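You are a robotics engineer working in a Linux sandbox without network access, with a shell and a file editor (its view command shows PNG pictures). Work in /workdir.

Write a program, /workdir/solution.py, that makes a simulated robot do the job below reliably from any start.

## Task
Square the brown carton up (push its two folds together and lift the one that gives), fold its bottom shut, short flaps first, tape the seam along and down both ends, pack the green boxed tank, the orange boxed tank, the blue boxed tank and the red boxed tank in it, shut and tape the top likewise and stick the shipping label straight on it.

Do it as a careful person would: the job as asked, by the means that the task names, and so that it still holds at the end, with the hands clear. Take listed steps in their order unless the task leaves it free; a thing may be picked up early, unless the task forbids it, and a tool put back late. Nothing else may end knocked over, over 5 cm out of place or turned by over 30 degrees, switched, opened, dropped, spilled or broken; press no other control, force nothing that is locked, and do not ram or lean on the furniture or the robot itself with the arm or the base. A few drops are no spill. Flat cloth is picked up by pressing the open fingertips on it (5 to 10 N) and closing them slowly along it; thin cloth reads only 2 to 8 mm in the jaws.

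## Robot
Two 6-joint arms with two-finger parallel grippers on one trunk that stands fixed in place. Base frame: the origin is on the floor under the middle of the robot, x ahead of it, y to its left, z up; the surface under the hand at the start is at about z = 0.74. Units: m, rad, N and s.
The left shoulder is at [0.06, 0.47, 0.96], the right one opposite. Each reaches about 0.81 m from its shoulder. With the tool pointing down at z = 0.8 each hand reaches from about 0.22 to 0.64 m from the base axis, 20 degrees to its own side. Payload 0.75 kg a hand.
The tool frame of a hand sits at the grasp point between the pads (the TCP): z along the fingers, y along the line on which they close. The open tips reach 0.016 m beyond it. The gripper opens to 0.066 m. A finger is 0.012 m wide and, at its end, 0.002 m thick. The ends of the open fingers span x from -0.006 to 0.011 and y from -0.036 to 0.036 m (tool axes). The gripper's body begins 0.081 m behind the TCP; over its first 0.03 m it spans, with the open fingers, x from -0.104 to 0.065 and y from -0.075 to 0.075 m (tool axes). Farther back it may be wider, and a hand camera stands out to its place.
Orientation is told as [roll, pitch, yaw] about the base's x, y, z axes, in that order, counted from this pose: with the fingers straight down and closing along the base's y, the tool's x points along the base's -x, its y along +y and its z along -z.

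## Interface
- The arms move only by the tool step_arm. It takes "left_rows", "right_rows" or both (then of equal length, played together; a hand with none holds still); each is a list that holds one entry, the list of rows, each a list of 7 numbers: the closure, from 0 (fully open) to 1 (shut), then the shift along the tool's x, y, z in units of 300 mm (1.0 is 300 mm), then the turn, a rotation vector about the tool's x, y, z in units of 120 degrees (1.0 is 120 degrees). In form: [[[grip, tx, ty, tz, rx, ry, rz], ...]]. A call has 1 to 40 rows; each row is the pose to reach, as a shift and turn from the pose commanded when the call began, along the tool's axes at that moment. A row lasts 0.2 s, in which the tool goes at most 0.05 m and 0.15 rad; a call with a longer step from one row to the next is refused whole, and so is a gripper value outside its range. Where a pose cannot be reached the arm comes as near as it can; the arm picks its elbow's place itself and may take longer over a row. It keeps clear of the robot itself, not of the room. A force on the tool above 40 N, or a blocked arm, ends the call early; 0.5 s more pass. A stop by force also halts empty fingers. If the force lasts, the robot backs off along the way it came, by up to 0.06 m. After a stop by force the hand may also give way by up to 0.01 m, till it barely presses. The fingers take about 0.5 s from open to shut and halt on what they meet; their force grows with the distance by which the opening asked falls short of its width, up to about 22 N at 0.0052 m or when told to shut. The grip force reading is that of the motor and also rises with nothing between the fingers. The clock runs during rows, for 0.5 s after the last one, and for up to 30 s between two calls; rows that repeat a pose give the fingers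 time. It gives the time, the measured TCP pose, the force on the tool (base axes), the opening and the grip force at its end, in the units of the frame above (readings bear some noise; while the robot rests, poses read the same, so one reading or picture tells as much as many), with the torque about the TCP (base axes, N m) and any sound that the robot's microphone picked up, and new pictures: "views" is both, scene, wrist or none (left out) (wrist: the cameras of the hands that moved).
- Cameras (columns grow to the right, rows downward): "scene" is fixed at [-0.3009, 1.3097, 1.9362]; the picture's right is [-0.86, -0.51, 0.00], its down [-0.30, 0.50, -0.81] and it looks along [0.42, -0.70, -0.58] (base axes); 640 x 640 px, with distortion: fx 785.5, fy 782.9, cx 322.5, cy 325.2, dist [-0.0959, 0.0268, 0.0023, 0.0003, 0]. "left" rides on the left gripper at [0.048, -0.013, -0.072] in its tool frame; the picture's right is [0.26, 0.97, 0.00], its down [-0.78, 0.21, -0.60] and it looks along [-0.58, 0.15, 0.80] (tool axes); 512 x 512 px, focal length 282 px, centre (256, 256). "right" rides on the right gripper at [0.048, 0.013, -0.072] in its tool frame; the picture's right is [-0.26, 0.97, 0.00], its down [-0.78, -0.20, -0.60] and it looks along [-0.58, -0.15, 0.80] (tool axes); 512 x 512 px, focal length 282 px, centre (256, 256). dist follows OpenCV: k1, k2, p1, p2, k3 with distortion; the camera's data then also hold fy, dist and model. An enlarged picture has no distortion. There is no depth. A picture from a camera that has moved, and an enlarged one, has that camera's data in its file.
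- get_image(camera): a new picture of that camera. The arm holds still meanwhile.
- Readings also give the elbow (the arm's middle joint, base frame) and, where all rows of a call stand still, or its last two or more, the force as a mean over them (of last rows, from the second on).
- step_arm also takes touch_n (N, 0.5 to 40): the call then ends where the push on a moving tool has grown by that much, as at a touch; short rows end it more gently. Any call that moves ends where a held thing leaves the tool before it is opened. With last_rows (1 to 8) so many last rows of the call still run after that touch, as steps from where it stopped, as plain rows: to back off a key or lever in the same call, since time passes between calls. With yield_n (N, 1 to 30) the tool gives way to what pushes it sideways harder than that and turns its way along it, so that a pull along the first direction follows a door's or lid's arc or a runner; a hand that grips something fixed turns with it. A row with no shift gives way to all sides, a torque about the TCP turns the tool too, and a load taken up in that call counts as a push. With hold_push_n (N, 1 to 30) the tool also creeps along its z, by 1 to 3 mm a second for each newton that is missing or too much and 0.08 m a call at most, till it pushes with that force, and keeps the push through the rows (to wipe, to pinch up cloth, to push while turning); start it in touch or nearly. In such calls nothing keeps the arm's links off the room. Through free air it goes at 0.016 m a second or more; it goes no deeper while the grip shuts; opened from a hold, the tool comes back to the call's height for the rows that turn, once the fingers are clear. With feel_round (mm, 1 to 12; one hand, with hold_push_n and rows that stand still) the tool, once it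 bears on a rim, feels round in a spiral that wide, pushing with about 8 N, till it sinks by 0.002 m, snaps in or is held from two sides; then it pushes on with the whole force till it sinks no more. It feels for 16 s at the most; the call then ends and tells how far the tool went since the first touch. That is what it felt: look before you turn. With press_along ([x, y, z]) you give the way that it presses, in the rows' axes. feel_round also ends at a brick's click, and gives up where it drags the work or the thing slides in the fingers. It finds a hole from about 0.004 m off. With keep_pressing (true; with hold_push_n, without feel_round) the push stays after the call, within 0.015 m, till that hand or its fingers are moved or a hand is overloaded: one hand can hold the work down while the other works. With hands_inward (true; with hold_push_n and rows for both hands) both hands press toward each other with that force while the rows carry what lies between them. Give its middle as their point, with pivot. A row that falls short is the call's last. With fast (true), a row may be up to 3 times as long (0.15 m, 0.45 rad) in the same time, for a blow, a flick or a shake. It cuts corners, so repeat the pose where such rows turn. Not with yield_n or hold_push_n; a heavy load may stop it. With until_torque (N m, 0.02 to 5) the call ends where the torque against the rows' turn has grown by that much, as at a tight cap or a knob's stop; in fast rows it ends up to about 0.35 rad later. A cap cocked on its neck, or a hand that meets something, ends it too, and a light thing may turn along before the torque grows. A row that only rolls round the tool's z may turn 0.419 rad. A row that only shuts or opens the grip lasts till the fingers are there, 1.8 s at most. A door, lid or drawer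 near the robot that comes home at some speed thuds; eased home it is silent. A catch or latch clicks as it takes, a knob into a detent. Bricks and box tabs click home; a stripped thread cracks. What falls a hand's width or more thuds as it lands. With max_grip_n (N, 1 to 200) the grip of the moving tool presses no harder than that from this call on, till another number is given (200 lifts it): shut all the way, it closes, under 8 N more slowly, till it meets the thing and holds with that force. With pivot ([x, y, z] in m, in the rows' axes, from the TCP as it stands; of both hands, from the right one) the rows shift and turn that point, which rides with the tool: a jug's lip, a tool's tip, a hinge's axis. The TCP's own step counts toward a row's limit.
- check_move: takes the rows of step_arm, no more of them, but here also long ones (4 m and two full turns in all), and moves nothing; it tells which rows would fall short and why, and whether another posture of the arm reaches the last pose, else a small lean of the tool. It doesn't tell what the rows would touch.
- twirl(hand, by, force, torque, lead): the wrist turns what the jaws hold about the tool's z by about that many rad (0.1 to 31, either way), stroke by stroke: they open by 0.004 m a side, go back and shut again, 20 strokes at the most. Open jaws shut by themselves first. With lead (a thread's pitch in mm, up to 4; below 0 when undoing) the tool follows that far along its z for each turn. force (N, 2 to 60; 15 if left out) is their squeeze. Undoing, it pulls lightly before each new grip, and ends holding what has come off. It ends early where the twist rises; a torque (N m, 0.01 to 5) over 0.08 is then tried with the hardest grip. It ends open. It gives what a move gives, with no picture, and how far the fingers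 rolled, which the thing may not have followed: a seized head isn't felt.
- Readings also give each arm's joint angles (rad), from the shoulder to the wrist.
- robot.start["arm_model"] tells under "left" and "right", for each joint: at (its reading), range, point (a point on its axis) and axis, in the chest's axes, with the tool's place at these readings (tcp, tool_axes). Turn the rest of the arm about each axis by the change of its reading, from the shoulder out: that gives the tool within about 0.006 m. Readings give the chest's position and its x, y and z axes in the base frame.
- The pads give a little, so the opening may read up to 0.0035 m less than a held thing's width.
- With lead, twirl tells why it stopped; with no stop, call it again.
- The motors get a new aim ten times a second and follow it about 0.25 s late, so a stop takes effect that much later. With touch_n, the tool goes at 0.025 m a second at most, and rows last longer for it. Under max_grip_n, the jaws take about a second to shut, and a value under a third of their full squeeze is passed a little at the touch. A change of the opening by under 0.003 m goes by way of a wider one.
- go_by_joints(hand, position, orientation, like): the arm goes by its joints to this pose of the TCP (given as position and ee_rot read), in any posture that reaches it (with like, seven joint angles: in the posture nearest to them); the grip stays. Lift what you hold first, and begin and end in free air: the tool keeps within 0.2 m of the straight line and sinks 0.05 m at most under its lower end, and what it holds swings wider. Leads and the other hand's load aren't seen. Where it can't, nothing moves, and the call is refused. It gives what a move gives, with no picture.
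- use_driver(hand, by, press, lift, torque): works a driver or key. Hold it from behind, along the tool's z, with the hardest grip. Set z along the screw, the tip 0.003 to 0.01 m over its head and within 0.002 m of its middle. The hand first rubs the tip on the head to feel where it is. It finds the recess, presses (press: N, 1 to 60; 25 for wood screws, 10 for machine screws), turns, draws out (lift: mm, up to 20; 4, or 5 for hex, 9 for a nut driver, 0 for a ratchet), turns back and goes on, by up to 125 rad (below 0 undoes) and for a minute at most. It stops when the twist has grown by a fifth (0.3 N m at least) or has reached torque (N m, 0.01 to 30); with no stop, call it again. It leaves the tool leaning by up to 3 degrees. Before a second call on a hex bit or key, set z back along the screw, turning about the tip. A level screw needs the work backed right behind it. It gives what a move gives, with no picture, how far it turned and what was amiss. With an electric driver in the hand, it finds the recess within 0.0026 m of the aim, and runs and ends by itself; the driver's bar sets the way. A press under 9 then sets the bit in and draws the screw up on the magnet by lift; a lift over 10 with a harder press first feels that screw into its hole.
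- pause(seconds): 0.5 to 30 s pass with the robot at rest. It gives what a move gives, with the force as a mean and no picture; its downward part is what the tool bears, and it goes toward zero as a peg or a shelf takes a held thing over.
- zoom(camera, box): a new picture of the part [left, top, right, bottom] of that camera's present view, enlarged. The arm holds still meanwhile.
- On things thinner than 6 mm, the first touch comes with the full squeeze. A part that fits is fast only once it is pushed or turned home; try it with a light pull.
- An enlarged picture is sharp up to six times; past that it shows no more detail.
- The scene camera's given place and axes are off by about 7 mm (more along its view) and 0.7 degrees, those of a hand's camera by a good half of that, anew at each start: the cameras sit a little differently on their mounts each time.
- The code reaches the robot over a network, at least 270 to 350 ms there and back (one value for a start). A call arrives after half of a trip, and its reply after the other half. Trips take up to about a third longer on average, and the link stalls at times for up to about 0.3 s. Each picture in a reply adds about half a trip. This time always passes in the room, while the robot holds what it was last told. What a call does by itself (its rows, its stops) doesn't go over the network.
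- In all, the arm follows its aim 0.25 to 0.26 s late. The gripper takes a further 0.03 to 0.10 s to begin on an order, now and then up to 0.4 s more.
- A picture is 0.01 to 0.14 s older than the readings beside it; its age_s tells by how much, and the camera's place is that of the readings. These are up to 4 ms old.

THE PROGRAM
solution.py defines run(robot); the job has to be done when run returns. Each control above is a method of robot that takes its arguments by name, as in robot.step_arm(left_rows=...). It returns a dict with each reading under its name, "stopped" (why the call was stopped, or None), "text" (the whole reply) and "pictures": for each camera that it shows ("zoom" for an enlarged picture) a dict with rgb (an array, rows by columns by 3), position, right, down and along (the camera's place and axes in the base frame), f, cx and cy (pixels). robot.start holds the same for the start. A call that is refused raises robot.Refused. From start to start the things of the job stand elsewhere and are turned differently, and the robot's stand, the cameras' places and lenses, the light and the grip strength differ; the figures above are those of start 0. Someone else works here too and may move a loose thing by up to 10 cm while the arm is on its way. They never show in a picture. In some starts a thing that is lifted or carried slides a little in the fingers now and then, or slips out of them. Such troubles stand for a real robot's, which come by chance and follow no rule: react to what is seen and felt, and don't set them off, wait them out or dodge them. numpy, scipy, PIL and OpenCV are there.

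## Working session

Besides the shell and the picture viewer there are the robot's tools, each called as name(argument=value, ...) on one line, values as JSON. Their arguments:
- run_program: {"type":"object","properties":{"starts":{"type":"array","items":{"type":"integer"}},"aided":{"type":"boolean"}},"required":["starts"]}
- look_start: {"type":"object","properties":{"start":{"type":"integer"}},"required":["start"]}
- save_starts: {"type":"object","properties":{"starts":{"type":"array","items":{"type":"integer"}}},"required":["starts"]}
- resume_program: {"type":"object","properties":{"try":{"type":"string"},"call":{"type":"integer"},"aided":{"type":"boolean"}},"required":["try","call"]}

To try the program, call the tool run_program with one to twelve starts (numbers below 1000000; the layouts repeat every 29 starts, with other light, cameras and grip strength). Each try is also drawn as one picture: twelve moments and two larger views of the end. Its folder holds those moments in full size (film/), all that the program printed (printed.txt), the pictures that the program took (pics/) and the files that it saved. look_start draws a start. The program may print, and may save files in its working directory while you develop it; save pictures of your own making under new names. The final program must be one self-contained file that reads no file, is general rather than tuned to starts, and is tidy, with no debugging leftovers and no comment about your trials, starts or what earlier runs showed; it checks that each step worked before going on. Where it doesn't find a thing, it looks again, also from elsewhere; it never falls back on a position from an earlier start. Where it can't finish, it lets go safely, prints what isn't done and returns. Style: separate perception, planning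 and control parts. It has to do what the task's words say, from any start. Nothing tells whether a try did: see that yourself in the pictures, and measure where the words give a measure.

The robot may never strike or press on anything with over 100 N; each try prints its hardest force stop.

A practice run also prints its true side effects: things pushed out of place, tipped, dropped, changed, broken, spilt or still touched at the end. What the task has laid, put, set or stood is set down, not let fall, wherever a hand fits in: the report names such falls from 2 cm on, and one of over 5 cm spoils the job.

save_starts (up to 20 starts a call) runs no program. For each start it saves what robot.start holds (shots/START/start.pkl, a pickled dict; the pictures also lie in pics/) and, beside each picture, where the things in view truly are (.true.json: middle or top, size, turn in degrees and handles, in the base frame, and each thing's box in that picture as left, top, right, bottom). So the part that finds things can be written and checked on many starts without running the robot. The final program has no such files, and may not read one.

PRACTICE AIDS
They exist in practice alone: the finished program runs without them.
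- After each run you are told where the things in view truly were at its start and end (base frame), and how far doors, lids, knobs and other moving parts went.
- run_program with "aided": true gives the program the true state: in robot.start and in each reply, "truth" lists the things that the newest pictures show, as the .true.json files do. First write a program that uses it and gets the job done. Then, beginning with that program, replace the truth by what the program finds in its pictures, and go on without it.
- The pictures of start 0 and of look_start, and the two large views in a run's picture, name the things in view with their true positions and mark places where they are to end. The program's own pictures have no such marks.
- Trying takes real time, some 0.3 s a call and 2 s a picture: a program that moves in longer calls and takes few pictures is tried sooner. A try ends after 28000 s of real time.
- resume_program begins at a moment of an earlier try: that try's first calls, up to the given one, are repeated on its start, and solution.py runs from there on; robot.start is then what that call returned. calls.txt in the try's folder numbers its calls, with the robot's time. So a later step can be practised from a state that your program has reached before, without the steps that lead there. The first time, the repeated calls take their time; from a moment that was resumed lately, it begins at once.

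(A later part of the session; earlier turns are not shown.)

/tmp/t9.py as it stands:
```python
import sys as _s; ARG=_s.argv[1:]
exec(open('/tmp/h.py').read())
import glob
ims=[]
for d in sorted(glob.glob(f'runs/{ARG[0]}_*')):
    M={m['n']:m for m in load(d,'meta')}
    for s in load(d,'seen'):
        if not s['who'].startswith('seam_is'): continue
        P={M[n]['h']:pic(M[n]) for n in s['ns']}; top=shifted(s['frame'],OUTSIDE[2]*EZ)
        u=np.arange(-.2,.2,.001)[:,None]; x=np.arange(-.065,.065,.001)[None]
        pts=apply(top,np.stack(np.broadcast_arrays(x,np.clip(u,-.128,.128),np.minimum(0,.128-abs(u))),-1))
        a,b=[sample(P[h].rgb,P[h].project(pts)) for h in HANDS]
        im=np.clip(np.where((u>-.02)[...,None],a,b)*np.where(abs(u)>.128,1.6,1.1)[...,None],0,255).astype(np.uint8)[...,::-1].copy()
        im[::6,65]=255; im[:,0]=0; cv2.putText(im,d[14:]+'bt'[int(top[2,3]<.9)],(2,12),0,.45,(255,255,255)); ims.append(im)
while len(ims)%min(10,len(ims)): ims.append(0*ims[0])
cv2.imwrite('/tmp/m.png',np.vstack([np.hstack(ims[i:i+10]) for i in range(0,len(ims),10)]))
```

```bash
cd /workdir; cat src/6_control.py
```

```text
# ======================================================================
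# Control: the arms
# ======================================================================

STIFFNESS = np.array([62, 240, 210, 78, 37, 12.0])               # N m / rad
SAG_STIFFNESS = np.array([43, 380, 330, 60, 150, 30])            # the same, against the arm's own weight
FRICTION_PLAY = np.array([0.003, 0.011, 0.009, 0.001, 0.0, 0.003])  # rad by which friction holds a joint back
TORQUE_NOISE = np.array([0.25, 2.5, 1.8, 0.1, 0.06, 0.04])       # N m that friction may hide
LINK_MASSES = ((1, 0.79, (0.02, 0, 0.2)), (2, 0.73, (0, 0, 0.186)), (5, 0.72, (-0.008, 0, 0.1)))
PAD_GIVE = 0.0005                                                # m / N by which a held tool gives in the jaws
STRAY = np.array([0.008, 0.012, 0.025])                          # m by which a stroke is corrected at most
ROW_TIME, ROW_SHIFT, ROW_TURN, ROW_JOINT, CALL_ROWS = 0.2, 0.0495, 0.148, 0.3, 40


class Trouble(Exception):
    """A step can't be done."""


def joint_torques(frames, point, force, last=5):
    """Joint torques caused by a force at a point of link `last`."""
    torques = np.zeros(6)
    for j in range(last + 1):
        torques[j] = np.cross(point - frames[j][:3, 3], force) @ (frames[j][:3, :3] @ JOINT_AXIS[j])
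    return torques


class Arm:
    """One arm: what it reads, where it truly is, and what to command to get it somewhere."""

    def __init__(self, hand, reply):
        self.hand = hand
        self.zero = np.zeros(6)             # true minus read joint angles
        self.mount = CAMERA_MOUNT[hand]
        self.gain = np.ones(3)              # undoes the colour cast of its camera
        self.play = FRICTION_PLAY.copy()
        self.side = np.zeros(6)             # the way each joint moved last
        self.trim = np.zeros(6)             # learnt correction of the command
        self.push = np.zeros(3)             # force that the tool is to exert
        self.opening = FULL_OPENING
        self.carry(None)
        self.read(reply)
        self.aim = self.q.copy()
        self.command = forward(hand, self.reading)
        self.unsure = True                  # the commanded pose is only an estimate

    def read(self, reply):
        self.reading = joints_from_reading(self.hand, reply[self.hand + "_joint angles"])
        self.width = reply[self.hand + "_width"]

    def recalibrate(self, zero, mount):
        self.aim, self.zero, self.mount = self.aim + zero - self.zero, zero, mount

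    def carry(self, name, grip=np.eye(4)):
        """Note what the hand holds; `grip` is the tool's pose in that thing's frame."""
        spheres, mass, centre, point = LOADS[name]
        self.held, self.grip = name, grip
        self.load, self.point = (mass, apply(inverse(grip), centre)), apply(inverse(grip), point)
        self.cargo = np.c_[apply(inverse(grip), spheres[:, :3]), spheres[:, 3]]

    @property
    def q(self):
        return self.reading + self.zero

    @property
    def tool(self):
        return forward(self.hand, self.q)

    @property
    def goal(self):
        return forward(self.hand, self.aim)

    @property
    def tip(self):
        return apply(self.tool, TIP)

    @property
    def has_lost_load(self):
        return self.load[0] > 0 and self.width < 0.012

    def spheres(self, qs, laden=True):
        return arm_spheres(self.hand, qs, np.vstack([hand_spheres(self.hand, self.width), *[self.cargo] * laden]))

    def lead(self, q, push):
        """By how much the commanded angles have to lead for the joints to bear the weights and a push."""
        frames = link_frames(self.hand, q)
        own = sum(joint_torques(frames, apply(frames[link], centre), -9.81 * mass * EZ, link)
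                  for link, mass, centre in LINK_MASSES)
        outer = joint_torques(frames, apply(frames[-1], self.load[1]), 9.81 * self.load[0] * EZ)
        outer += joint_torques(frames, apply(frames[-1], self.point), push)
        return outer / STIFFNESS - own / SAG_STIFFNESS

    def command_for(self, q, side, push):
        return forward(self.hand, q - self.zero + self.lead(q, push) + side * self.play + self.trim)

    def pressing(self, directions):
        """The force (N) that the joints' give shows along the z axis of `directions`, and the give there (m / N).

        Little force is expected along the x axis.
        """
        frames = link_frames(self.hand, self.q)
        given = nearest_posture(self.hand, self.command, self.reading)[0] - self.reading - self.lead(self.q, 0 * EZ)
        levers = np.array([joint_torques(frames, apply(frames[-1], self.point), way) for way in directions.T])
        weighed = levers / TORQUE_NOISE ** 2
        force = np.linalg.solve(weighed @ levers.T + np.diag([1, 0.01, 0.01]), weighed @ (given * STIFFNESS))
        return force[2], levers[2] ** 2 @ (1 / STIFFNESS)

    def rows_for(self, tools, push):
        """(joint aim, friction side, command) for each wanted tool pose."""
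        q, side, rows = self.aim, self.side, []
        for tool in tools:
            after, spare = nearest_posture(self.hand, tool, q)
            if spare < -0.004 or joint_room(after) < 0:
                raise Trouble(f"the {self.hand} hand can't reach where it has to go")
            side = np.clip(side + (after - q) / 0.002, -1, 1)
            q = after
            rows.append((q, side, self.command_for(q, side, push)))
        return rows

    def encode(self, commands):
        """The robot's rows for a list of commanded poses."""
        closure = float(1 - self.opening / FULL_OPENING)
        return [[closure, *(offset_of(inverse(self.command) @ command) / np.repeat([0.3, 120 * DEG], 3)).tolist()] for command in commands]

    def arrive(self, aim, side, command):
        """Note a reached row; with the wrist nearly straight the robot may have chosen its other posture."""
        self.aim, self.side, self.command = nearest_posture(self.hand, forward(self.hand, aim), self.q)[0], side, command

    def cut_short(self, why):
        """Take over the commanded pose that the robot has set after a call that ended early."""
        self.command = self.command_for(self.q, np.zeros(6), self.push / 2) if "left the tool" in why else forward(self.hand, self.reading)
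        self.aim, self.unsure = self.q, True


class Rig:
    """Both arms and the cameras."""

    def __init__(self, robot):
        self.robot = robot
        self.arms = {hand: Arm(hand, robot.start) for hand in HANDS}

    def __getitem__(self, hand):
        return self.arms[hand]

    def take(self, reply):
        for arm in self.arms.values():
            arm.read(reply)
        return reply

    def wait(self, seconds):
        self.take(self.robot.pause(seconds=seconds))

    def beside(self, hand, laden=True):
        """The spheres that cover the other arm."""
        other = self[OTHER[hand]]
        centres, radii = other.spheres([other.q], laden)
        return centres[0], radii

    def picture(self, hand):
        return Picture(self.robot.get_image(camera=hand)["pictures"][hand], self[hand], self.beside(hand, laden=False))

    def set_jaws(self, **openings):
        if any(self[hand].opening != width for hand, width in openings.items()):
            self.move({}, opening=openings)

    def jump(self, hand, tool, like=None):
        """Go by the joints; afterwards the commanded pose is known exactly."""
        arm = self[hand]
        q = postures(hand, tool)[0][0] if like is None else nearest_posture(hand, tool, like)[0]
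        arm.trim, arm.push = np.zeros(6), np.zeros(3)
        side = np.clip(arm.side + (q - arm.aim) / 0.002, -1, 1)
        command = arm.command_for(q, side, arm.push)
        self.take(self.robot.go_by_joints(hand=hand, position=command[:3, 3].tolist(),
                                          orientation=rotation_to_reading(command[:3, :3]),
                                          like=joints_to_reading(hand, q)))
        arm.aim, arm.side, arm.command, arm.unsure = q, side, command, False

    def sync(self, *hands):
        """In free air, make sure of the commanded poses."""
        for arm in map(self.arms.get, hands):
            if arm.unsure:
                self.jump(arm.hand, arm.goal, like=arm.aim)

    def travel(self, hand, tool, blocks, **options):
        """Take a hand to a pose round the blocks and the other arm; where it is cramped, it first backs out."""
        self.sync(hand)
        arm, beside = self[hand], self.beside(hand)
        (end, _), spare = postures(hand, tool)
        for back in (0, 0.05, 0.11):
            corners = plan_travel(backed_off(hand, arm.aim, back), backed_off(hand, end, back),
                                  lambda qs: gaps_to(*arm.spheres(qs), blocks, beside))
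            if corners is not None and spare > -0.004:
                break
        else:
            raise Trouble(f"there is no free way for the {hand} hand")
        arm.trim, options = np.zeros(6), {"speed": 0.24, "spin": 0.72, "push": {hand: 0 * EZ}, **options}
        self.move({hand: joint_path(hand, [arm.aim, *corners, end])}, **options)

    def move(self, paths, speed=0.2, spin=0.65, opening=None, push=None, rest=0, **options):
        """Lead the hands through their lists of tool poses, in step."""
        paths = {hand: [path] if isinstance(path, np.ndarray) else list(path) for hand, path in paths.items()}
        for hand, width in (opening or {}).items():
            self[hand].opening = width
            paths.setdefault(hand, [self[hand].goal] * max(map(len, paths.values()), default=1))
        tools = sample_paths({hand: [self[hand].goal] + path for hand, path in paths.items()}, speed, spin)
        rows = {}
        for hand, path in tools.items():
            arm = self[hand]
            wanted = np.asarray((push or {}).get(hand, arm.push), float)
            rows[hand] = arm.rows_for(path, wanted)
            rows[hand] += rows[hand][-1:] * rest
            arm.push = wanted
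        self.play(rows, options)

    def split(self, rows):
        """Cut rows that are longer than the robot takes."""
        out = {hand: [] for hand in rows}
        last = {hand: (self[hand].aim, None, self[hand].command) for hand in rows}
        for step in zip(*rows.values()):
            step = dict(zip(rows, step))
            gaps = np.array([(*apart(last[hand][2], row[2]), np.abs(row[0] - last[hand][0]).max()) for hand, row in step.items()])
            parts = int((gaps / [ROW_SHIFT, ROW_TURN, ROW_JOINT]).max()) + 1
            for hand, (q, side, command) in step.items():
                before, _, commanded = last[hand]
                out[hand] += [(before + share * (q - before), side, blend(commanded, command, share))
                              for share in np.linspace(0, 1, parts + 1)[1:]]
            last = step
        return out

    def play(self, rows, options):
        """Send rows, call by call; they go on after a stop for a slip if the hands still have their loads."""
        while any(rows.values()):
            rows = self.split(rows)
            part = {hand: all_rows[:CALL_ROWS] for hand, all_rows in rows.items()}
            arguments = {hand + "_rows": [self[hand].encode([row[2] for row in some])] for hand, some in part.items()}
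            reply = self.take(self.robot.step_arm(**arguments, **options))
            stopped, done = reply["stopped"], CALL_ROWS
            for hand, some in part.items():
                if stopped or "out of reach" in reply["text"]:
                    self[hand].cut_short(stopped or "")
                else:
                    self[hand].arrive(*some[-1])
            if "out of reach" in reply["text"]:
                raise Trouble("a hand can't reach where it has to go")
            if any(arm.has_lost_load for arm in self.arms.values()):
                raise Trouble("a hand has lost what it held")
            if stopped and "left the tool" in stopped:
                done = int(re.search(r"row (\d+)|$", stopped).group(1) or CALL_ROWS)
            elif stopped:
                raise Trouble(stopped)
            rows = {hand: all_rows[done:] or all_rows[-1:] * bool(stopped) for hand, all_rows in rows.items()}

    def push(self, forces, rest=2):
        self.move({hand: self[hand].goal for hand in forces}, push=forces, rest=rest)

    def shift(self, offsets, **options):
        self.move({hand: shifted(self[hand].goal, offset) for hand, offset in offsets.items()}, **options)

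    def squeeze(self, force, rows, rise=0.0):
        """Let the robot itself press both hands toward each other, while the left one's aim rises."""
        arguments = {}
        for hand, arm in self.arms.items():
            commands = [shifted(arm.command, (hand == "left") * share * rise * EZ) for share in np.linspace(0, 1, rows)]
            arguments[hand + "_rows"] = [arm.encode(commands)]
            arm.command, arm.unsure = commands[-1], True
        stopped = self.take(self.robot.step_arm(**arguments, hold_push_n=force, hands_inward=True))["stopped"]
        if stopped:
            for arm in self.arms.values():
                arm.cut_short(stopped)
            raise Trouble(stopped)

    def stroke(self, hand, tools, directions, force, run_out=()):
        """Lead the working point over a surface, pressing along the z axis of `directions`, and on over its edge.

        A stretch at whose end it pressed too little or had strayed is gone over again.
        """
        arm, offset = self[hand], np.zeros(3)

        def go(path):
            self.move({hand: [shifted(tool, directions @ offset) for tool in path]}, speed=0.04, push={hand: force * directions[:, 2]})

        for stretch in zip(tools[:1] + tools, tools):
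            for attempt in range(7):
                go(stretch if attempt else stretch[1:])
                felt, give = arm.pressing(directions)
                miss = (apply(stretch[1], arm.point) - apply(arm.tool, arm.point)) @ directions
                offset = np.clip(offset + 0.6 * np.r_[miss[:2], (force - felt) * (give + PAD_GIVE)], -STRAY, STRAY)
                if felt > 0.4 * force + 1.6 and (attempt > 1 or np.abs(miss[:2]).max() < 0.008):
                    break
            else:
                raise Trouble("the roller doesn't bear on the carton")
        if run_out:
            go(run_out)

    def settle(self, *hands, within=0.0012, tries=3):
        """In free air, bring the hands onto their goals by the readings."""
        for _ in range(tries):
            off = [hand for hand in hands if apart(self[hand].tool, self[hand].goal)[0] > within]
            if not off:
                return
            for arm in map(self.arms.get, off):
                short = arm.aim - arm.q
                arm.trim = arm.trim + short
                arm.side = np.where(np.abs(short) > 0.002, np.sign(short), arm.side)
            self.move({hand: self[hand].goal for hand in off})


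def sample_paths(paths, speed, spin):
    """One pose a row for each hand, at an even pace along paths with equally many corners."""
    times = [0.0]
    for k in range(1, len(next(iter(paths.values())))):
        gaps = np.array([apart(path[k - 1], path[k]) for path in paths.values()])
        times.append(times[-1] + (gaps / [speed, spin]).max() + 1e-6)
    count = int(np.ceil(times[-1] / ROW_TIME))
    places = np.interp(np.linspace(0, times[-1], count + 1)[1:], times, np.arange(len(times)))
    legs = np.minimum(places.astype(int), len(times) - 2)
    return {hand: [blend(path[k], path[k + 1], place - k) for k, place in zip(legs, places)]
            for hand, path in paths.items()}
```

```bash
cd /workdir; sed -n 280,378p src/7_job.py
```

```text
def square_up(bench):
    clear_work_area(bench)
    angle = 0
    for force in (26, 24, 28, 26, 30, 24):
        with recovering(bench):
            lift_fold(bench, bring_flat_carton(bench, angle), force)
        frame, angle = bench.find_lying_carton(20)
        if angle > 13:
            with recovering(bench):
                stand_up(bench, frame, angle)
                if abs(bench.find_carton().form[0]) < 12 * DEG:
                    return
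            bench.places["carton"] = frame
            angle = bench.find_lying_carton(25)[1]
    raise Trouble("the carton can't be squared up")


def crease_short_flaps(bench):
    """Bend the upper short flaps in past level, so that they stay nearly flat."""
    rig, rim = bench.rig, shifted(bench.places["carton"], SHORT_HINGE * EZ)
    rig.set_jaws(left=FULL_OPENING, right=0 if faces_away(rim) else FULL_OPENING)
    bench.travel(on_short_flaps(rim, 0, 0.028))
    rig.move(paths([on_short_flaps(rim, *step) for step in ((0, 0.008), (20, 0.002), (45, 0))]), speed=0.05)
    rig.move(paths([on_short_flaps(rim, angle) for angle in (65, 85, 105, 126)]), speed=0.05, push={hand: -4 * EZ for hand in HANDS})
    rig.wait(7)
    rig.move(paths([on_short_flaps(rim, *step) for step in ((100, 0), (70, 0), (60, 0.01), (60, 0.07))]), speed=0.08, push=NO_PUSH)
    rig.set_jaws(right=FULL_OPENING)
    bench.flaps[SHORT_FLAPS] = 75


def fold_long_flaps(bench):
    """Fold the upper long flaps over the short ones, which the right hand holds down till the first one covers them."""
    rig, seen = bench.rig, bring_carton(bench, bench.work_spot)
    rim = shifted(seen.frame, SHORT_HINGE * EZ)
    angles = np.clip(seen.form[1 + LONG_FLAPS] / DEG - 2, bench.flaps[LONG_FLAPS], 20)
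    left_way, right_way = (onto_long_edge(hand, rim, angle) for hand, angle in zip(HANDS, angles))
    rig.set_jaws(left=0)
    bench.travel({"right": over_seam(rim, 0, 0.11), "left": left_way[0]})
    rig.move({"right": over_seam(rim, 0, 0.01)}, speed=0.08)
    rig.move({"right": over_seam(rim, -0.003, -0.034)}, speed=0.03, push={"right": -3 * EZ})
    rig.move({"left": left_way[1:]}, speed=0.04)
    rig.move({"left": [on_long_edge("left", rim, angle) for angle in (31, 43)]}, speed=0.04, push={"left": -4 * EZ})
    rig.move({"right": [over_seam(rim, *step) for step in ((-0.008, -0.015), (-0.015, 0.01), (-0.025, 0.06, 75), (-0.04, 0.12, 70))]},
             speed=0.06, push={"right": 0 * EZ})
    rig.move({"left": [on_long_edge("left", rim, angle) for angle in (50, 60, 75, 90)]}, speed=0.05, opening={"right": 0})
    bench.travel({"right": right_way[0]})
    rig.move({"left": [on_long_edge("left", rim, angle) for angle in (75, 60, 45)]
              + [on_long_edge("left", rim, 45, 0.01), on_long_face(rim, 45, 0.02)]}, speed=0.08, push={"left": 0 * EZ})
    rig.move({"left": [on_long_face(rim, angle) for angle in (45, 60, 75, 91)]}, speed=0.06, push={"left": -4 * EZ})
    rig.push({"left": -10 * EZ})
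    rig.move({"right": right_way[1:]}, speed=0.04)
    rig.move({"right": [on_long_edge("right", rim, angle) for angle in (31, 43, 50, 60, 75, 90)]}, speed=0.045, push={"right": -4 * EZ})
    rig.wait(6)
    heights = [rig[hand].tip[2] - rim[2, 3] for hand in HANDS]
    rig.move({"right": [on_long_edge("right", rim, angle) for angle in (75, 60, 45)] + [on_long_edge("right", rim, 45, 0.04)]},
             speed=0.08, push={"right": 0 * EZ})
    rig.move({"left": [on_long_face(rim, angle) for angle in (75, 60, 45)] + [on_long_face(rim, 45, 0.03)]}, speed=0.08, push={"left": 0 * EZ})
    rig.set_jaws(left=FULL_OPENING, right=FULL_OPENING)
    if not all(-0.008 < height < 0.025 for height in heights):
        raise Trouble("the flaps don't go down")
    bench.flaps[LONG_FLAPS] = 50


def take_gun(bench):
    """Grip the tape gun by its handle and raise it."""
    rig, expected = bench.rig, bench.places["gun"]
    rig.set_jaws(right=0.055)
    for _ in range(4):
        lying = bench.find("gun", gun_parts, ["right"], 62, 0.24, swing=1.2).frame
        bench.note("gun", lying)
        bench.gun_dip, way = plan_gun_grasp(lying, bench.blocks("gun")[1:])
        bench.travel({"right": way[0]}, rest=1)
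        seen = locate(gun_parts, lying, [rig.picture("right")])
        if not seen.good or apart(seen.frame, lying)[0] < 0.012:
            break
        bench.note("gun", seen.frame)
    if bench.gun_home is None:
        bench.gun_home = blend(expected, lying, 0.5)
    rig.move({"right": way[1]}, speed=0.06)
    rig.settle("right")
    rig.set_jaws(right=0)
    if abs(rig["right"].width - 0.022) > 0.004:
        rig.set_jaws(right=0.055)
        raise Trouble("the jaws have missed the tape gun's handle")
    rig["right"].carry("gun", gun_grip(bench.gun_dip))
    del bench.obstacles["gun"]
    rig.move({"right": way[2:]}, speed=0.1, spin=0.5)


def put_gun_back(bench):
    rig, way = bench.rig, plan_gun_grasp(bench.gun_home, bench.blocks()[1:], [bench.gun_dip])[1][::-1]
    bench.park("left")
    bench.travel({"right": way[0]})
    rig.move({"right": way[:-1]}, speed=0.08, spin=0.5)
    rig["right"].carry(None)
    rig.move({"right": way[-2]})
    rig.set_jaws(right=0.045)
    rig.move({"right": way[-1]})
    bench.note("gun", bench.gun_home)
```

```bash
cd /workdir; cat src/5_plans.py
```

```text
# ======================================================================
# Planning: the hands' poses on the things (angles in degrees)
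# ======================================================================

TURN_SPOT = (0.405, -0.05, 168)    # the carton's x and y, and its seam's azimuth
PACK_SPOT = (0.42, -0.015, 178)
NEAREST_TANK = 0.19                # y from which on a tank leaves room for the carton at these spots
BERTHS = ((-0.082, -30), (0.082, 30), (-0.032, 0), (0.032, 0))    # y and roll with which the tanks are set down
LABEL_PLACE = (-0.036, -0.02)      # x and y on the shut carton
AT_FOLDS = (0.135, -0.297)         # y just outside the folds of the flat carton
PARKED = {hand: forward(hand, np.array([10 * side, -20, 100, 0, 90, 0]) * DEG) for hand, side in SIDE.items()}


def spot(place, height):
    x, y, azimuth = place
    return pose((x, y, height), turn(EZ * (azimuth - 90) * DEG))


def work_spot(edge, gun):
    """Where both hands reach all flaps, with the carton well on the table and clear of the lying gun."""
    return np.clip(edge + 0.08, 0.408, 0.423), np.clip(gun[1, 3] + 0.232, -0.065, -0.03), 137


def best_of(plan, *choices):
    """The best plan over all combinations of choices; `plan` gives its merit first."""
    return max((plan(*choice) for choice in product(*choices)), key=lambda option: option[0])[1:]


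def paths(steps):
    """From a list of poses by hand to lists by hand."""
    return {hand: [step[hand] for step in steps] for hand in steps[0]}


def inward(to_left, force):
    return {hand: -side * force * to_left for hand, side in SIDE.items()}


def on_flat(frame, ys, zs, right_dip=80):
    """Both hands steep on the middle line of the lying carton, with the inner edges of their tips at these y and z."""
    return {"left": frame @ tip_at((0, ys[0], zs[0]), pointing(-90, 72, 180), 1),
            "right": frame @ tip_at((0, ys[1], zs[1]), pointing(90, right_dip), -1)}


def between_tips(frame, left, right):
    """The lying carton's frame once it has slid along with the fingertips at its folds."""
    left, right = apply(inverse(frame), [left, right])
    return frame @ pose(((left[0] + right[0]) / 2, left[1] - 0.137, 0))


def lifting_fold(frame, heights, angle, slack=0.0):
    """The left hand stops the lower fold while the right one has the other fold raised to this angle."""
    y, z = -0.118 - slack - 0.163 * cos(angle) - BOARD * sin(angle), 0.161 * sin(angle) - 0.004
    off_table = np.interp(angle, (15, 55), (0.0005, 0.005))
    return on_flat(frame, (0.135, y), (heights[0] + off_table, heights[1] + z), 76)


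def diagonal(angle):
    """Length of the line between the two folds of the carton opened so far, and its angle with a long wall."""
    along, across = LONG + SHORT * cos(angle), SHORT * sin(angle)
    return np.hypot(along, across), np.arctan2(across, along) / DEG


def cradles(frame, middle, angle, slope, dips, gaps, backs=(0, 0)):
    """Each hand has one fold between its open fingertips; the line between the folds has this middle and slope."""
    span, inner = diagonal(angle)
    tools = {}
    for (hand, side), dip, gap, back in zip(SIDE.items(), dips, gaps, backs):
        upper, lower = (angle - inner + slope, inner - slope)[::side]
        over, under = np.tan(min(89, upper + dip) * DEG), np.tan(max(0, lower - dip) * DEG)
        fold = middle + side * (span / 2 + BOARD + back) * np.array([0, cos(slope), -sin(slope)])
        rotation, depth = pointing(-90 * side, dip, -90 * side), gap / (over + under)
        upward = rotation[:, 1] * np.sign(rotation[2, 1])
        tools[hand] = frame @ tip_at(fold + depth * rotation[:, 2] + (gap / 2 - depth * under) * upward, rotation)
    return tools


def lying_cradles(frame, angle, backs=(0, 0)):
    span, inner = diagonal(angle)
    middle = np.array([0, 0.13 - span / 2 * cos(inner), 0.001 + span / 2 * sin(inner)])
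    return cradles(frame, middle, angle, inner, (max(58, 86 - angle), 70), (FULL_OPENING,) * 2, backs)


def rocked_cradles(frame, angle, dip, gaps):
    """The carton rests on its lower corner with both folds at one height."""
    return cradles(frame, np.array([0, -0.08, 0.008 + LONG * sin(diagonal(angle)[1])]), angle, 0, (dip, dip), gaps)


def rolled_cradles(middle, angle, roll, back=0.0):
    """The carton hangs by its folds, rolled about the line between them, which is the y axis of `middle`."""
    dips = 15 * cos(roll) + np.array([-0.6, 1]) * (angle / 2 - diagonal(angle)[1]) * sin(roll)
    tools = cradles(middle @ about(0 * EZ, roll * DEG * EY), 0 * EZ, angle, 0, dips, (FULL_OPENING,) * 2, (back, back))
    return {hand: tool @ about(TIP, -EY * 20 * DEG * sin(roll)) for hand, tool in tools.items()}


def squaring_room():
    """Points on the rim of the flat carton, and on the fingers that open it."""
    rim = [(x, y, 0.003) for x in np.linspace(-0.13, 0.13, 9) for y in (0.128, 0.05, -0.288)]
    tools = [*on_flat(np.eye(4), AT_FOLDS, (0, 0)).values()]
    tools += [lying_cradles(pose(x * EX), 25, (0.003, 0))["left"] for x in (0.005, 0.02)]
    fingers = [apply(tool, corners[8::3]) for tool in tools
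               for length in (0, 0.02, 0.04, 0.055) for _, corners in finger_parts(FULL_OPENING, length)]
    return np.array(rim), np.vstack(fingers)


def roomy_place(frame, edge, blocks):
    """Where the flat carton leaves room for the fingers at its folds, near enough for the arms to push hard."""
    options = np.array([(x, frame[1, 3] + y, yaw) for x in np.arange(max(edge + 0.07, 0.39), 0.47, 0.01)
                        for y in np.arange(-0.08, 0.141, 0.005) for yaw in (-0.1, -0.05, 0, 0.05, 0.1)])
    places = [pose((x, y, TABLE), turn(yaw * EZ)) for x, y, yaw in options]

    def lack(points):
        gaps = gaps_to(np.vstack([apply(place, points) for place in places])[:, None], 0, blocks).min(axis=1)
        return np.maximum(0.012 - gaps, 0).reshape(len(places), -1)

    rim, fingers = map(lack, squaring_room())
    off_middle = np.abs(options - (0.405, np.clip(frame[1, 3], 0.02, 0.08), 0))
    return places[np.argmin(8 * rim.max(axis=1) + 0.1 * (rim.sum(axis=1) + fingers.sum(axis=1)) + off_middle @ (0.12, 0.03, 0.04))]


def in_the_way(tank, flat):
    """Whether a tank lies too near where the flat carton is opened or the standing one is worked on."""
    fingers = apply(flat, squaring_room()[1])
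    return tank[1, 3] < NEAREST_TANK or gaps_to(fingers[None], 0, [block(-TANK / 2, TANK / 2, tank)]).min() < 0.004


def on_wall(frame, hold, out=0.0, rise=0.0):
    """Both fingertips on a wall of the standing carton; hold: the wall's azimuth, the hand's dip and its lean to the side."""
    azimuth, dip, lean = hold
    normal = heading(azimuth * DEG)
    rotation = turn(normal * lean * DEG) @ pointing(azimuth + 180, dip)
    return frame @ tip_at(normal * (OUTSIDE + out) + (0.008 + rise) * EZ, rotation, -1)


def plan_shift(start, end, blocks, flaps):
    """The two hands' holds on opposite walls with which the carton is best slid between two places."""
    def one(hand, *hold):
        tools = [on_wall(blend(start, end, share), hold, out) for share, out in ((0, 0.02), (0, 0), (0.5, 0), (1, 0), (1, 0.02))]
        return (min(comfort(hand, tools), 10 * clearance(hand, tools, FULL_OPENING, blocks), 0.15) - 0.001 * (abs(hold[2]) - hold[1])
                + 3 * min(clearance(hand, tools[:2], FULL_OPENING, flaps), 0.004)), hold

    def both(azimuth):
        merits, holds = zip(*(max(one(hand, azimuth + 90 - 90 * side, dip, lean) for dip in (20, 32, 44) for lean in range(-60, 61, 20))
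                              for hand, side in SIDE.items()))
        return min(merits), *holds
    return dict(zip(HANDS, best_of(both, (0, 90))))


def on_short_flaps(rim, angle, lift=0.0):
    """The fingertips on the two short flaps, bent so far. The right hand comes from the side where its flap faces away."""
    tools = {}
    for hand, side in SIDE.items():
        radius, rotation, off = np.interp(angle, (45, 126), (0.055, 0.046)), pointing(-90 * side, 48), 0.0055 + lift
        if faces_away(rim) and side < 0:
            radius, rotation = 0.056, pointing(0, np.interp(angle, (0, 85), (62, 78)))
        place = (0.002, side * (LONG / 2 - radius * sin(angle) + off * cos(angle)), radius * cos(angle) + off * sin(angle))
        tools[hand] = rim @ tip_at(place, rotation)
    return tools


def faces_away(rim):
    return rim[0, 1] < -0.3


def over_seam(rim, x, z, dip=78):
    """The right hand steep over the middle of the carton."""
    return rim @ tip_at((x, 0, z), pointing(0, dip))


def by_long_flap(hand, rim, x, z, dip):
    """A hand reaching in flat over the long wall on its own side."""
    side = SIDE[hand]
    return rim @ tip_at((side * x, 0.05 if side > 0 else -0.02, z), pointing(190 if side > 0 else 22, dip, 180), -1)


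def on_long_edge(hand, rim, angle, lift=0.0):
    """The underside of the shut fingers bears on the edge of a long flap that is bent so far."""
    return by_long_flap(hand, rim, 0.062 - 0.074 * sin(angle), np.interp(angle, (10, 40, 50), (0.001, 0.001, 0.0065))
                        + 0.081 * cos(angle) + lift, np.interp(angle, (0, 40, 90), (6, 10, 21)))


def onto_long_edge(hand, rim, angle):
    """The way from outside onto the edge of a long flap that stands at this angle, and on till it leans in."""
    x, z = 0.061 - 0.074 * sin(angle), 0.013 + 0.081 * cos(angle)
    return ([by_long_flap(hand, rim, x + 0.05, 0.1, 10), by_long_flap(hand, rim, x, z, 6)]
            + [on_long_edge(hand, rim, bend) for bend in np.linspace(angle + 7, max(angle + 7, 16), 4)])


def on_long_face(rim, angle, lift=0.0):
    """The left fingertips on the face of their long flap."""
    off = 0.004 + lift
    return by_long_flap("left", rim, SHORT / 2 - 0.05 * sin(angle) + off * cos(angle), 0.0035 + 0.05 * cos(angle) + off * sin(angle), 32)


def holding_down(top, x, y, z, dip=60, azimuth=-90):
    """The left fingertips on the shut carton."""
    return top @ tip_at((x, y, z), pointing(azimuth, dip), 1)


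def gun_grip(dip):
    return tip_at(GUN_NECK, pointing(0, dip, 180))


def gun_rotation(azimuth, handle):
    """The upright gun, set to run along an azimuth with its handle so far above that direction."""
    ahead = heading(azimuth * DEG)
    return axes(np.cross(EZ, ahead), x=-(cos(handle) * ahead + sin(handle) * EZ))


def gun_on(top, y, z, handle):
    """The gun with its roller in the plane of the seam."""
    rotation = gun_rotation(90, handle)
    return top @ pose((0, y, z) - rotation @ ROLLER, rotation)


def within_reach(gun, grip, way):
    """The right hand's pose for a pose of the gun, which is swung this way round its roller if the arm is too short."""
    for swing in range(12):
        tool = about(apply(gun, ROLLER), way * swing * DEG * EZ) @ gun @ grip
        (q, _), spare = postures("right", tool)
        if spare > 0.014 and joint_room(q) > 0.09:
            break
    return tool


def gun_raising(lying, swivel, aside):
    """Poses of the gun as it is swivelled, tipped and rolled upright, its nose on the table, so that it doesn't sag in the jaws."""
    hull = np.vstack([drum(ROLLER, ROLLER_RADIUS, (-0.029, 0.027)), drum(ROLL, ROLL_RADIUS, (-0.026, 0.025)),
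                      box((-0.041, -0.034, -0.029), (0, 0.021, -0.027))])
    swivelled = shifted(lying @ about(ROLLER, swivel * DEG * EZ), aside * EY)
    tipped, upright = swivelled @ about(GUN_NECK, 14 * DEG * EY), pose(rotation=gun_rotation(180, 80))
    poses = [swivelled]
    for share in np.linspace(0, 1, 11):
        rotation = blend(tipped, upright, share)[:3, :3]
        frame = pose(apply(swivelled, GUN_NECK) - rotation @ GUN_NECK + share * np.array([0.6 - lying[0, 3], 0.06, 0]) / 2, rotation)
        frame[2, 3] += TABLE + 0.001 - apply(frame, hull)[:, 2].min() + 0.2 * max(0, share - 0.65)
        poses.append(frame)
    return poses


def plan_gun_grasp(lying, blocks, dips=(59, 56, 52)):
    """The grip's dip and the hand's way down to the handle and up with the gun, such that the wrist can follow."""
    def plan(dip, cant, skew, swivel, aside):
        grip, guns, hand = gun_grip(dip), gun_raising(lying, skew + swivel, aside), hand_spheres("right", 0.022)
        tool = lying @ about(GUN_NECK * (1, 1, 0), np.array([cant, 0, skew]) * DEG) @ grip
        way = [shifted(tool, 0.055 * EZ), tool] + [gun @ grip for gun in guns]
        spheres = np.vstack([GUN_SPHERES, np.c_[apply(grip, hand[:, :3]), hand[:, 3]]])
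        gaps = gaps_to(np.array([apply(gun, spheres[:, :3]) for gun in guns]), spheres[:, 3], blocks).min(axis=0)
        return (min(comfort("right", way), 0.1) - 4 * np.maximum(0.012 - gaps, 0).sum()
                - np.abs([dip - 59, cant, skew, swivel, aside - 0.012]) @ (0.008, 0.004, 0.003, 0.0005, 0.3)), dip, way
    return best_of(plan, dips, (0, -4, 4), (0, -6, -12, -18), (0, -12), (0.012, 0, -0.012, -0.024))


def tank_grip(lean=28, skew=0):
    """The tool in a tank's frame: leaning along it, so that the hand fits between the long flaps."""
    return tip_at((0.027, 0, TANK[2] / 2 - 0.016), pointing(skew, 90 - lean))


def plan_tank_grasp(tank, blocks):
    """The tank's frame, turned the way in which the left hand takes it best, and the grip."""
    def merit(frame, lean, skew):
        tools = [shifted(frame @ tank_grip(lean, skew), z * EZ) for z in (0.07, 0)]
        return (min(comfort("left", tools), 0.2) + 10 * min(clearance("left", tools, FULL_OPENING, blocks), 0.005)
                - 0.006 * (abs(lean - 28) + abs(skew)))
    options = [(tank @ pose(rotation=turn(half * np.pi * EZ)), lean, skew)
               for half in (0, 1) for lean in (28, 22, 34) for skew in (0, -8, 8, -15, 15)]
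    frame, lean, skew = max(options, key=lambda option: merit(*option))
    return frame @ tank_grip(lean, skew), tank_grip(lean)


def plan_set_down(start, corner, blocks):
    """A free place for a tank, as far left as the table's near left corner allows."""
    places = np.array([pose((x, y, start[2, 3]), rotation) for rotation in (turn(yaw * DEG * EZ) for yaw in range(-120, 60, 15))
                       for x in corner[0] + np.arange(0.04, 0.32, 0.01) for y in np.arange(start[1, 3], corner[1], 0.01)])
    footprint = np.array([(x, y, 0, 1) for x in np.linspace(-0.075, 0.075, 9) for y in np.linspace(-0.046, 0.046, 5)])
    points = (places @ footprint.T).transpose(0, 2, 1)[..., :3]
    low, high = points.min(axis=1), points.max(axis=1)
    free = (gaps_to(points, 0.004, blocks).min(axis=1) > 0) & (low[:, 0] > corner[0]) & (high[:, 1] < corner[1] + 0.025)
    free &= low[:, 1] > (footprint @ start.T)[:, 1].min() + 0.008
    cost = 0.1 * np.linalg.norm(places[:, :3, 3] - start[:3, 3], axis=1) - low[:, 1]
    for place in places[free][np.argsort(cost[free])[:200]]:
        tools = [shifted(place @ tank_grip(), z * EZ) for z in (0.07, 0)]
        if comfort("left", tools) > 0.2 and clearance("left", tools, FULL_OPENING, blocks) > 0:
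            return place
    return start


def inside_long_flaps(carton, xs, z):
    """The shut fingers of both hands behind their long flaps, so far from the seam and so high over the hinges."""
    return {hand: carton @ tip_at((side * x, 0, LONG_HINGE + z), pointing(90 + 90 * side, 70, 180))
            for (hand, side), x in zip(SIDE.items(), xs)}


def way_into(carton, grip, y, roll):
    """The left hand's way down to stand a tank across the carton. Near its ends the hand is rolled toward the middle."""
    tools = []
    for height, inset, dip in ((0.205, 0.035, 50), (0.11, 0.025, 62), (0.052, 0.025, 62), (-0.001, 0, 62)):
        tool = tip_at((-0.04, 0, 0), turn(roll * DEG * EX) @ pointing(180, dip))
        corners = apply(tool @ inverse(grip), box(-TANK / 2, TANK / 2))
        offset = 0, y - inset * np.sign(roll) - corners[:, 1].mean(), height - SHORT_HINGE - corners[:, 2].min()
        tools.append(carton @ shifted(tool, offset))
    return tools


def pinch(label, x, z, pitch, swing):
    """The right jaws at the free end of a label, one over the other."""
    return label @ pose((x, 0, z), turn(EY * pitch * DEG)) @ tip_at(np.zeros(3), pointing(swing, 0, -90))


def drooping(label):
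    """The pose that a label takes when it is held by its end."""
    return label @ about(-0.05 * EX, 13 * DEG * EY)


def label_place(top):
    return top @ pose((*LABEL_PLACE, 0), turn(EZ * 90 * DEG))


def plan_pinch(label, place, blocks):
    """The swing and pitch with which the right hand both takes the label and lays it best."""
    def merit(swing, pitch):
        taking = [pinch(label, x, z, pitch, swing) for x, z in ((-0.075, 0), (-0.045, 0), (-0.06, 0.1))]
        laying = [pinch(place, -0.04, z, tilt, swing) for z, tilt in ((0.09, 15), (0.007, 28))]
        return (min(comfort("right", taking), comfort("right", laying), 0.2) - 0.004 * (pitch - 25) - 0.001 * abs(swing + 35)
                + 10 * min(clearance("right", taking[:2], 0.016, blocks), 0.008))
    return max(((swing, pitch) for swing in range(-65, 11, 10) for pitch in (25, 30, 35, 40)), key=lambda option: merit(*option))
```

```bash
cd /workdir; cat src/2_things.py; cat mk.py; python3 /tmp/t9.py 061
```

```text
# ======================================================================
# The things of the job, as lists of (paint, corners of a convex part)
# ======================================================================

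TABLE = 0.74
LONG, SHORT, FLAP, BOARD = 0.25, 0.16, 0.08, 0.003    # the carton's inner sides, its flaps, its thickness
LONG_HINGE, SHORT_HINGE = 0.0505, 0.047               # from the middle of the walls
OUTSIDE = np.array([SHORT / 2, LONG / 2, LONG_HINGE]) + BOARD    # half the size of the shut carton
TANK = np.array([0.115, 0.052, 0.042])
TANK_PAINTS = ("green", "orange", "blue", "red")
LABEL = np.array([0.114, 0.076])
LABEL_HEIGHT = 0.075                                  # on its feeder
GUN_HEIGHT = 0.029                                    # of its middle, as it lies
ROLL, ROLL_RADIUS = np.array([0.031, 0.009, 0]), 0.0535
ROLLER, ROLLER_RADIUS = np.array([0.141, -0.05, 0]), 0.012
GUN_NECK = np.array([-0.04, -0.0185, -0.013])         # where the fingertips hold the handle
EXTENTS = {"gun": [((-0.04, -0.065, -0.03), (0.155, 0.063, 0.028)), ((-0.155, -0.03, -0.03), (-0.03, -0.007, 0.015))],
           "label": [((-0.057, -0.06, -0.075), (0.086, 0.06, 0.002))], **dict.fromkeys(TANK_PAINTS, [(-TANK / 2, TANK / 2)])}
GUN_SPHERES = np.array([[0.031, 0.009, 0, 0.06], [0.137, -0.043, 0, 0.032], [0.095, -0.025, 0, 0.035],
                        [-0.09, -0.018, 0, 0.02], [-0.135, -0.018, 0, 0.02]])
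TANK_SPHERES = np.array([[x, 0, 0, 0.037] for x in (-0.038, 0, 0.038)])
LABEL_SPHERES = np.array([[-0.025, 0, 0, 0.045], [0.025, 0, -0.015, 0.05]])
LOADS = {  # covering spheres, mass, centre of mass and working point of what a hand may hold
    None: (np.zeros((0, 4)), 0, 0 * EZ, 0 * EZ), "label": (LABEL_SPHERES, 0, 0 * EZ, 0 * EZ),
    "gun": (GUN_SPHERES, 0.33, np.array([0.02, -0.01, 0]), ROLLER), **dict.fromkeys(TANK_PAINTS, (TANK_SPHERES, 0.05, 0 * EZ, 0 * EZ))}


def box(low, high):
    return np.array([[x, y, z] for x in (low[0], high[0]) for y in (low[1], high[1]) for z in (low[2], high[2])], float)


def drum(centre, radius, heights):
    return np.array([centre + radius * heading(angle) + z * EZ for angle in np.arange(32) * np.pi / 16 for z in heights])


def carton_parts(form):
    """The carton about its middle: y along the seam, z up its tube.

    form: the skew of the short walls, then the angles of the upper and of the lower flaps, each in the
    order +x, +y, -x, -y; a flap is open at 0 and shut at a right angle.
    """
    across, parts = heading(form[0]), []
    sides = [(across * SHORT / 2, EY, LONG, LONG_HINGE), (EY * LONG / 2, -across, SHORT, SHORT_HINGE)]
    sides += [(-middle, -along, length, hinge) for middle, along, length, hinge in sides]
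    for k, (middle, along, length, hinge) in enumerate(sides):
        wall = pose(middle, axes(EZ, y=along))
        parts.append(apply(wall, box((0, -length / 2, -hinge), (BOARD, length / 2, hinge))))
        for end, angle in ((1, form[1 + k]), (-1, form[5 + k])):
            flap = box((0, BOARD - length / 2, 0), (BOARD, length / 2 - BOARD, end * FLAP))
            parts.append(apply(wall @ pose(end * hinge * EZ, turn(-end * angle * EY)), flap))
    return [("card", corners) for corners in parts]


def top_of(carton):
    return shifted(carton, OUTSIDE[2] * EZ)


def lying_parts(form):
    """The carton on a long wall, opened by the angle form[0]: x along its tube, y to the lower fold, z up."""
    middle = SHORT / 2 * np.array([0, -np.cos(form[0]), np.sin(form[0])]) + BOARD * EZ
    frame = pose(middle, axes(EX, x=EZ))
    return [(paint, apply(frame, corners)) for paint, corners in carton_parts(np.r_[90 * DEG - form[0], np.zeros(8)])]


def tank_parts(paint):
    """The model of a boxed tank's upper face, about the middle of the box; a form makes it wider."""
    def parts(form):
        size = TANK + sum(form) * EY
        return [(paint, box(size * (-0.5, -0.5, 0.5), size / 2))]
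    return parts


def gun_parts(form):
    """The tape gun: x from the handle to the roller, z along the roller."""
    handle = np.vstack([box((-0.1535, -0.0295 + cut, -0.011 - cut), (-0.031, -0.0075 - cut, 0.011 + cut)) for cut in (0, 0.004)])
    return [("plastic", handle), ("tape", drum(ROLL, ROLL_RADIUS, (-0.024, 0.024))), ("plastic", drum(ROLL, 0.0365, (0.025,)))]


def held_gun_parts(form):
    """The gun about its neck, with the tape that runs down to the roller."""
    band = np.vstack([drum(ROLLER, ROLLER_RADIUS, (-0.024, 0.024)), drum(ROLL - ROLL_RADIUS * EY, 0, (-0.024, 0.024))[:2]])
    return [(paint, corners - GUN_NECK) for paint, corners in gun_parts(form)[:2] + [("tape", band)]]


def label_parts(form):
    """The label about its middle: x away from its free end, z out of its face."""
    return [("white", box((*-LABEL / 2, 0), (*LABEL / 2, 0)))]


def feeder_parts(form):
    """The label with the rim of its feeder."""
    rims = [((-0.025, side * 0.042, 0), (0.08, side * 0.055, 0)) for side in (-1, 1)] + [((0.062, -0.05, 0), (0.08, 0.05, 0))]
    return label_parts(form) + [("feeder", box(*rim)) for rim in rims]


def finger_parts(opening, length):
    """So much of both fingers' ends, in the tool frame."""
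    tip = box((-0.0016, -0.0006, 0.0169), (0.0083, 0.0004, 0.0169))
    root = tip + length * box((-0.338, 0.088, -1), (0.208, 0.413, -1))
    return [("dark", (np.vstack([tip, root]) + EY * opening / 2) * (1, side, 1)) for side in (-1, 1)]


def flat_parts(form):
    """The upper face of the flat carton."""
    parts = [corners for _, corners in lying_parts([2 * DEG])]
    return [("lit card", corners[4:]) for corners in parts[:3] + parts[9:]]
#!/usr/bin/env python3
"""mk.py final | mk.py LAST [from=RUN:STEP] [shots=regex] [out=file] [extra=file]"""
import sys,glob,pickle,os
os.chdir('/workdir'); kw=dict(a.split('=',1) for a in sys.argv[2:]); F=sorted(glob.glob('src/*.py')); T=[open(f).read() for f in F]; s=''.join(T)
if sys.argv[1]!='final':
    R=None
    if 'from' in kw:
        run,step=kw['from'].split(':'); f=open(glob.glob(f'{run}/marks.pkl' if '/' in run else f'runs/{run}*/marks.pkl')[0],'rb')
        while (m:=pickle.load(f))['step']!=int(step): pass
        if 'at' in kw: m.update(n=int(kw['at']),mid=True)
        R=pickle.dumps(m); print('resume at call',m['n'])
    s+=open('exp/harness.py').read()+f"JOBLINE={''.join(T[:-1]).count(chr(10))}; ENDLINE={s.count(chr(10))}; LAST={sys.argv[1]}; SHOTS={kw.get('shots','')!r}; RESUME={R!r}\n"+(open(kw['extra']).read() if 'extra' in kw else '')
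open(kw.get('out','solution.py'),'w').write(s)
```

View /tmp/m.png

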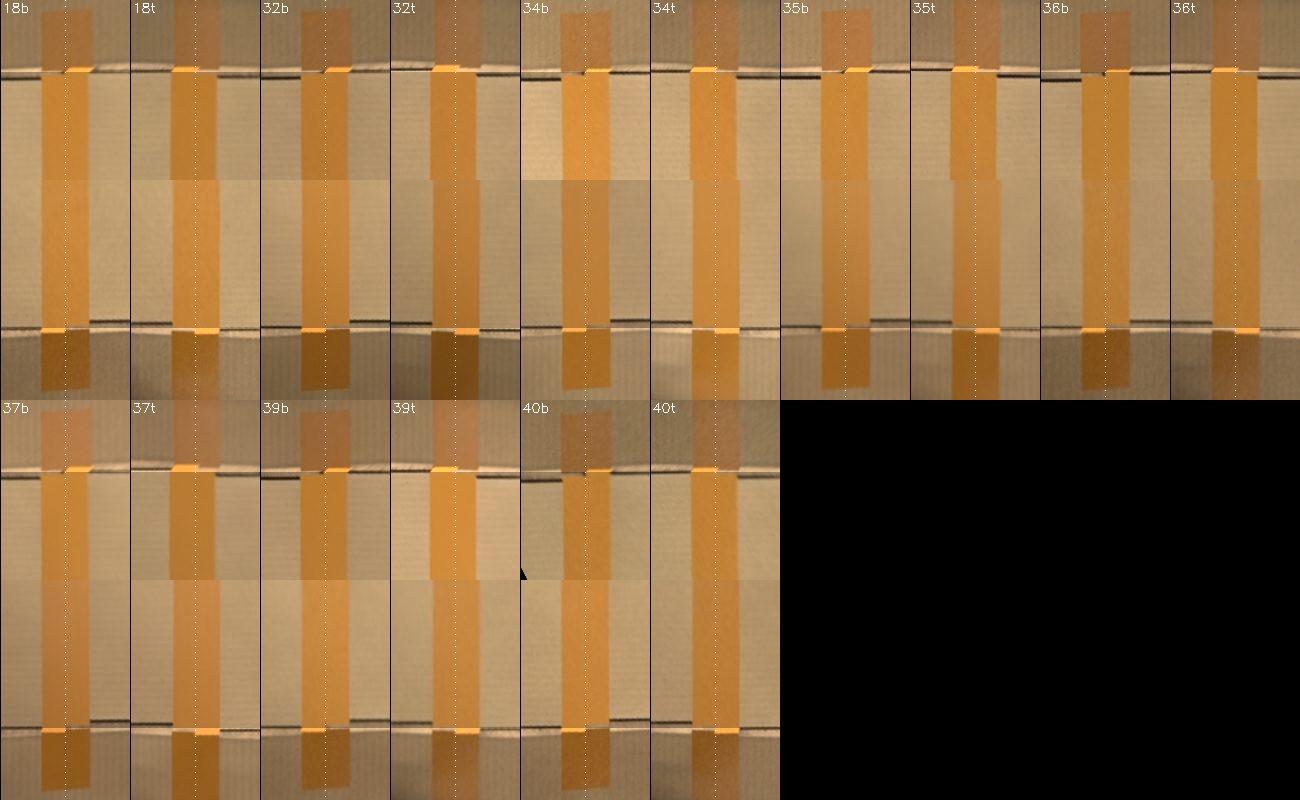

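```bash
cd /workdir; ./v.py calls 061:40 'stow_tank' lwk | cut -c1-260 | head -60; ./v.py calls 061:39 'stow_tank' lwk | cut -c1-260 | tail -22
```

```text
# 40
285 552 K-14,-44,202/-5 L-39,-43,208 w49.9  
286 553 K-12,-55,39/1 L-39,-56,41 w49.9  
287 556 K-14,-54,38/1 L-40,-55,40 w49.9  
290 558 K-17,-76,-13/1 L-43,-77,-11 w49.9  
291 562 K-17,-83,-24/1 L-44,-78,-11 w64.0  
292 563 K-17,-83,-24/1 L-40,-55,35 w64.0  
293 564 K-17,-83,-24/1 L-42,-41,206 w64.0  
306 552 K-17,-83,-24/1 K-16,46,203/7 L-41,40,209 w49.9  
307 553 K-17,-83,-24/1 K-14,56,40/1 L-39,53,41 w49.9  
309 556 K-17,-83,-24/1 K-15,57,40/0 L-40,54,41 w49.9  
312 558 K-17,-83,-24/1 K-13,80,-14/1 L-39,78,-12 w49.9  
313 562 K-17,-83,-24/1 K-14,88,-24/6 L-39,81,-16 w64.0  
314 563 K-17,-83,-24/1 K-14,88,-24/6 L-43,57,41 w64.0  
315 564 K-17,-83,-24/1 K-14,88,-24/6 L-41,45,204 w64.0  
326 552 K-17,-83,-24/1 K-14,88,-24/6 K-16,-32,194/1 L-41,-33,201 w49.9  
327 553 K-17,-83,-24/1 K-14,88,-24/6 K-12,-32,31/1 L-39,-33,33 w49.9  
330 556 K-17,-83,-24/1 K-14,88,-24/6 K-14,-32,28/1 L-41,-33,29 w49.9  
332 558 K-18,-82,-24/1 K-14,87,-24/6 K-17,-32,16/1 L-47,-37,18 w49.9  
333 562 K-19,-83,-24/1 K-14,87,-24/6 K-15,-27,6/2 L-44,-32,-1 w61.1  
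334 563 K-19,-83,-24/2 K-14,87,-24/6 K-17,-26,-25/4 L-46,-32,21 w58.2 stopped in row 4 (left hand): the held thing left  
335 563 K-19,-83,-24/2 K-14,87,-24/6 K-17,-26,-25/4 L-41,-28,20 w58.2  
336 564 K-19,-83,-24/2 K-14,87,-24/6 K-17,-26,-25/4 L-42,-33,187 w58.2  
350 552 K-19,-83,-24/2 K-14,87,-24/6 K-17,-26,-25/4 K-16,34,194/-1 L-42,35,202 w49.9  
351 553 K-19,-83,-24/2 K-14,87,-24/6 K-17,-26,-25/4 K-12,31,29/-1 L-39,31,32 w49.9  
352 556 K-19,-83,-24/2 K-14,87,-24/6 K-17,-26,-25/4 K-13,32,28/-1 L-39,31,31 w49.9  
353 558 K-18,-83,-24/2 K-14,87,-24/6 K-17,-26,-26/4 K-15,32,17/-1 L-43,30,21 w49.9  
354 562 K-18,-83,-24/2 K-15,89,-24/4 K-17,-26,-25/4 K-20,34,-25/5 L-40,32,10 w57.9  
355 563 K-18,-83,-24/2 K-15,89,-24/4 K-17,-26,-25/4 K-20,34,-25/5 L-41,32,28 w57.9  
356 564 K-18,-83,-24/2 K-15,89,-24/4 K-17,-26,-25/4 K-20,34,-25/5 L-44,34,199 w57.9  
323 564 K-18,-89,-24/-5 L-41,-42,208 w64.0  
333 552 K-18,-89,-24/-5 K-16,45,203/6 L-40,40,209 w50.0  
334 553 K-18,-89,-24/-5 K-14,56,42/0 L-39,54,43 w50.0  
337 556 K-18,-89,-24/-5 K-16,57,39/-1 L-41,56,39 w50.0  
340 558 K-18,-89,-24/-5 K-13,80,-14/0 L-38,78,-13 w50.0  
341 562 K-18,-89,-24/-5 K-13,86,-17/1 L-38,79,-13 w64.0  
342 563 K-18,-89,-24/-5 K-15,90,-24/3 L-39,53,41 w63.8  
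343 564 K-18,-89,-24/-5 K-15,89,-24/3 L-41,41,206 w63.8  
356 552 K-18,-89,-24/-5 K-15,89,-24/3 K-18,-31,193/0 L-41,-32,203 w49.9  
357 553 K-18,-89,-24/-5 K-15,90,-24/3 K-16,-31,29/0 L-41,-31,32 w49.9  
358 556 K-18,-89,-24/-5 K-15,90,-24/3 K-17,-31,28/0 L-41,-32,31 w49.9  
361 558 K-18,-90,-24/-4 K-15,89,-24/3 K-18,-32,-14/1 L-42,-35,-10 w49.9  
362 562 K-17,-98,-24/1 K-15,89,-24/3 K-18,-30,-25/1 L-41,-31,-22 w57.8  
363 563 K-17,-98,-24/1 K-15,89,-24/3 K-18,-30,-25/1 L-39,-34,26 w57.8  
364 564 K-17,-98,-24/1 K-15,89,-24/3 K-18,-30,-25/1 L-41,-33,197 w57.8  
376 552 K-17,-98,-24/1 K-15,89,-24/3 K-18,-30,-25/1 K-18,33,193/1 L-42,34,201 w49.9  
377 553 K-17,-98,-24/1 K-16,89,-24/3 K-17,-30,-25/1 K-14,31,29/1 L-39,31,32 w49.9  
380 556 K-17,-98,-24/1 K-16,89,-24/3 K-17,-30,-25/1 K-14,32,24/1 L-40,33,28 w49.9  
383 558 K-17,-98,-24/0 K-15,88,-24/2 K-19,-30,-25/0 K-13,28,-18/0 L-39,29,-15 w49.9  
384 562 K-17,-98,-24/0 K-16,95,-24/2 K-19,-39,-25/1 K-14,26,-25/-1 L-39,28,-20 w57.8  
385 563 K-16,-97,-24/1 K-16,97,-24/3 K-19,-39,-25/2 K-13,28,-25/0 L-39,29,30 w57.8  
386 564 K-17,-98,-24/0 K-15,96,-24/2 K-19,-39,-25/1 K-13,27,-25/-1 L-40,31,200 w57.8  
```

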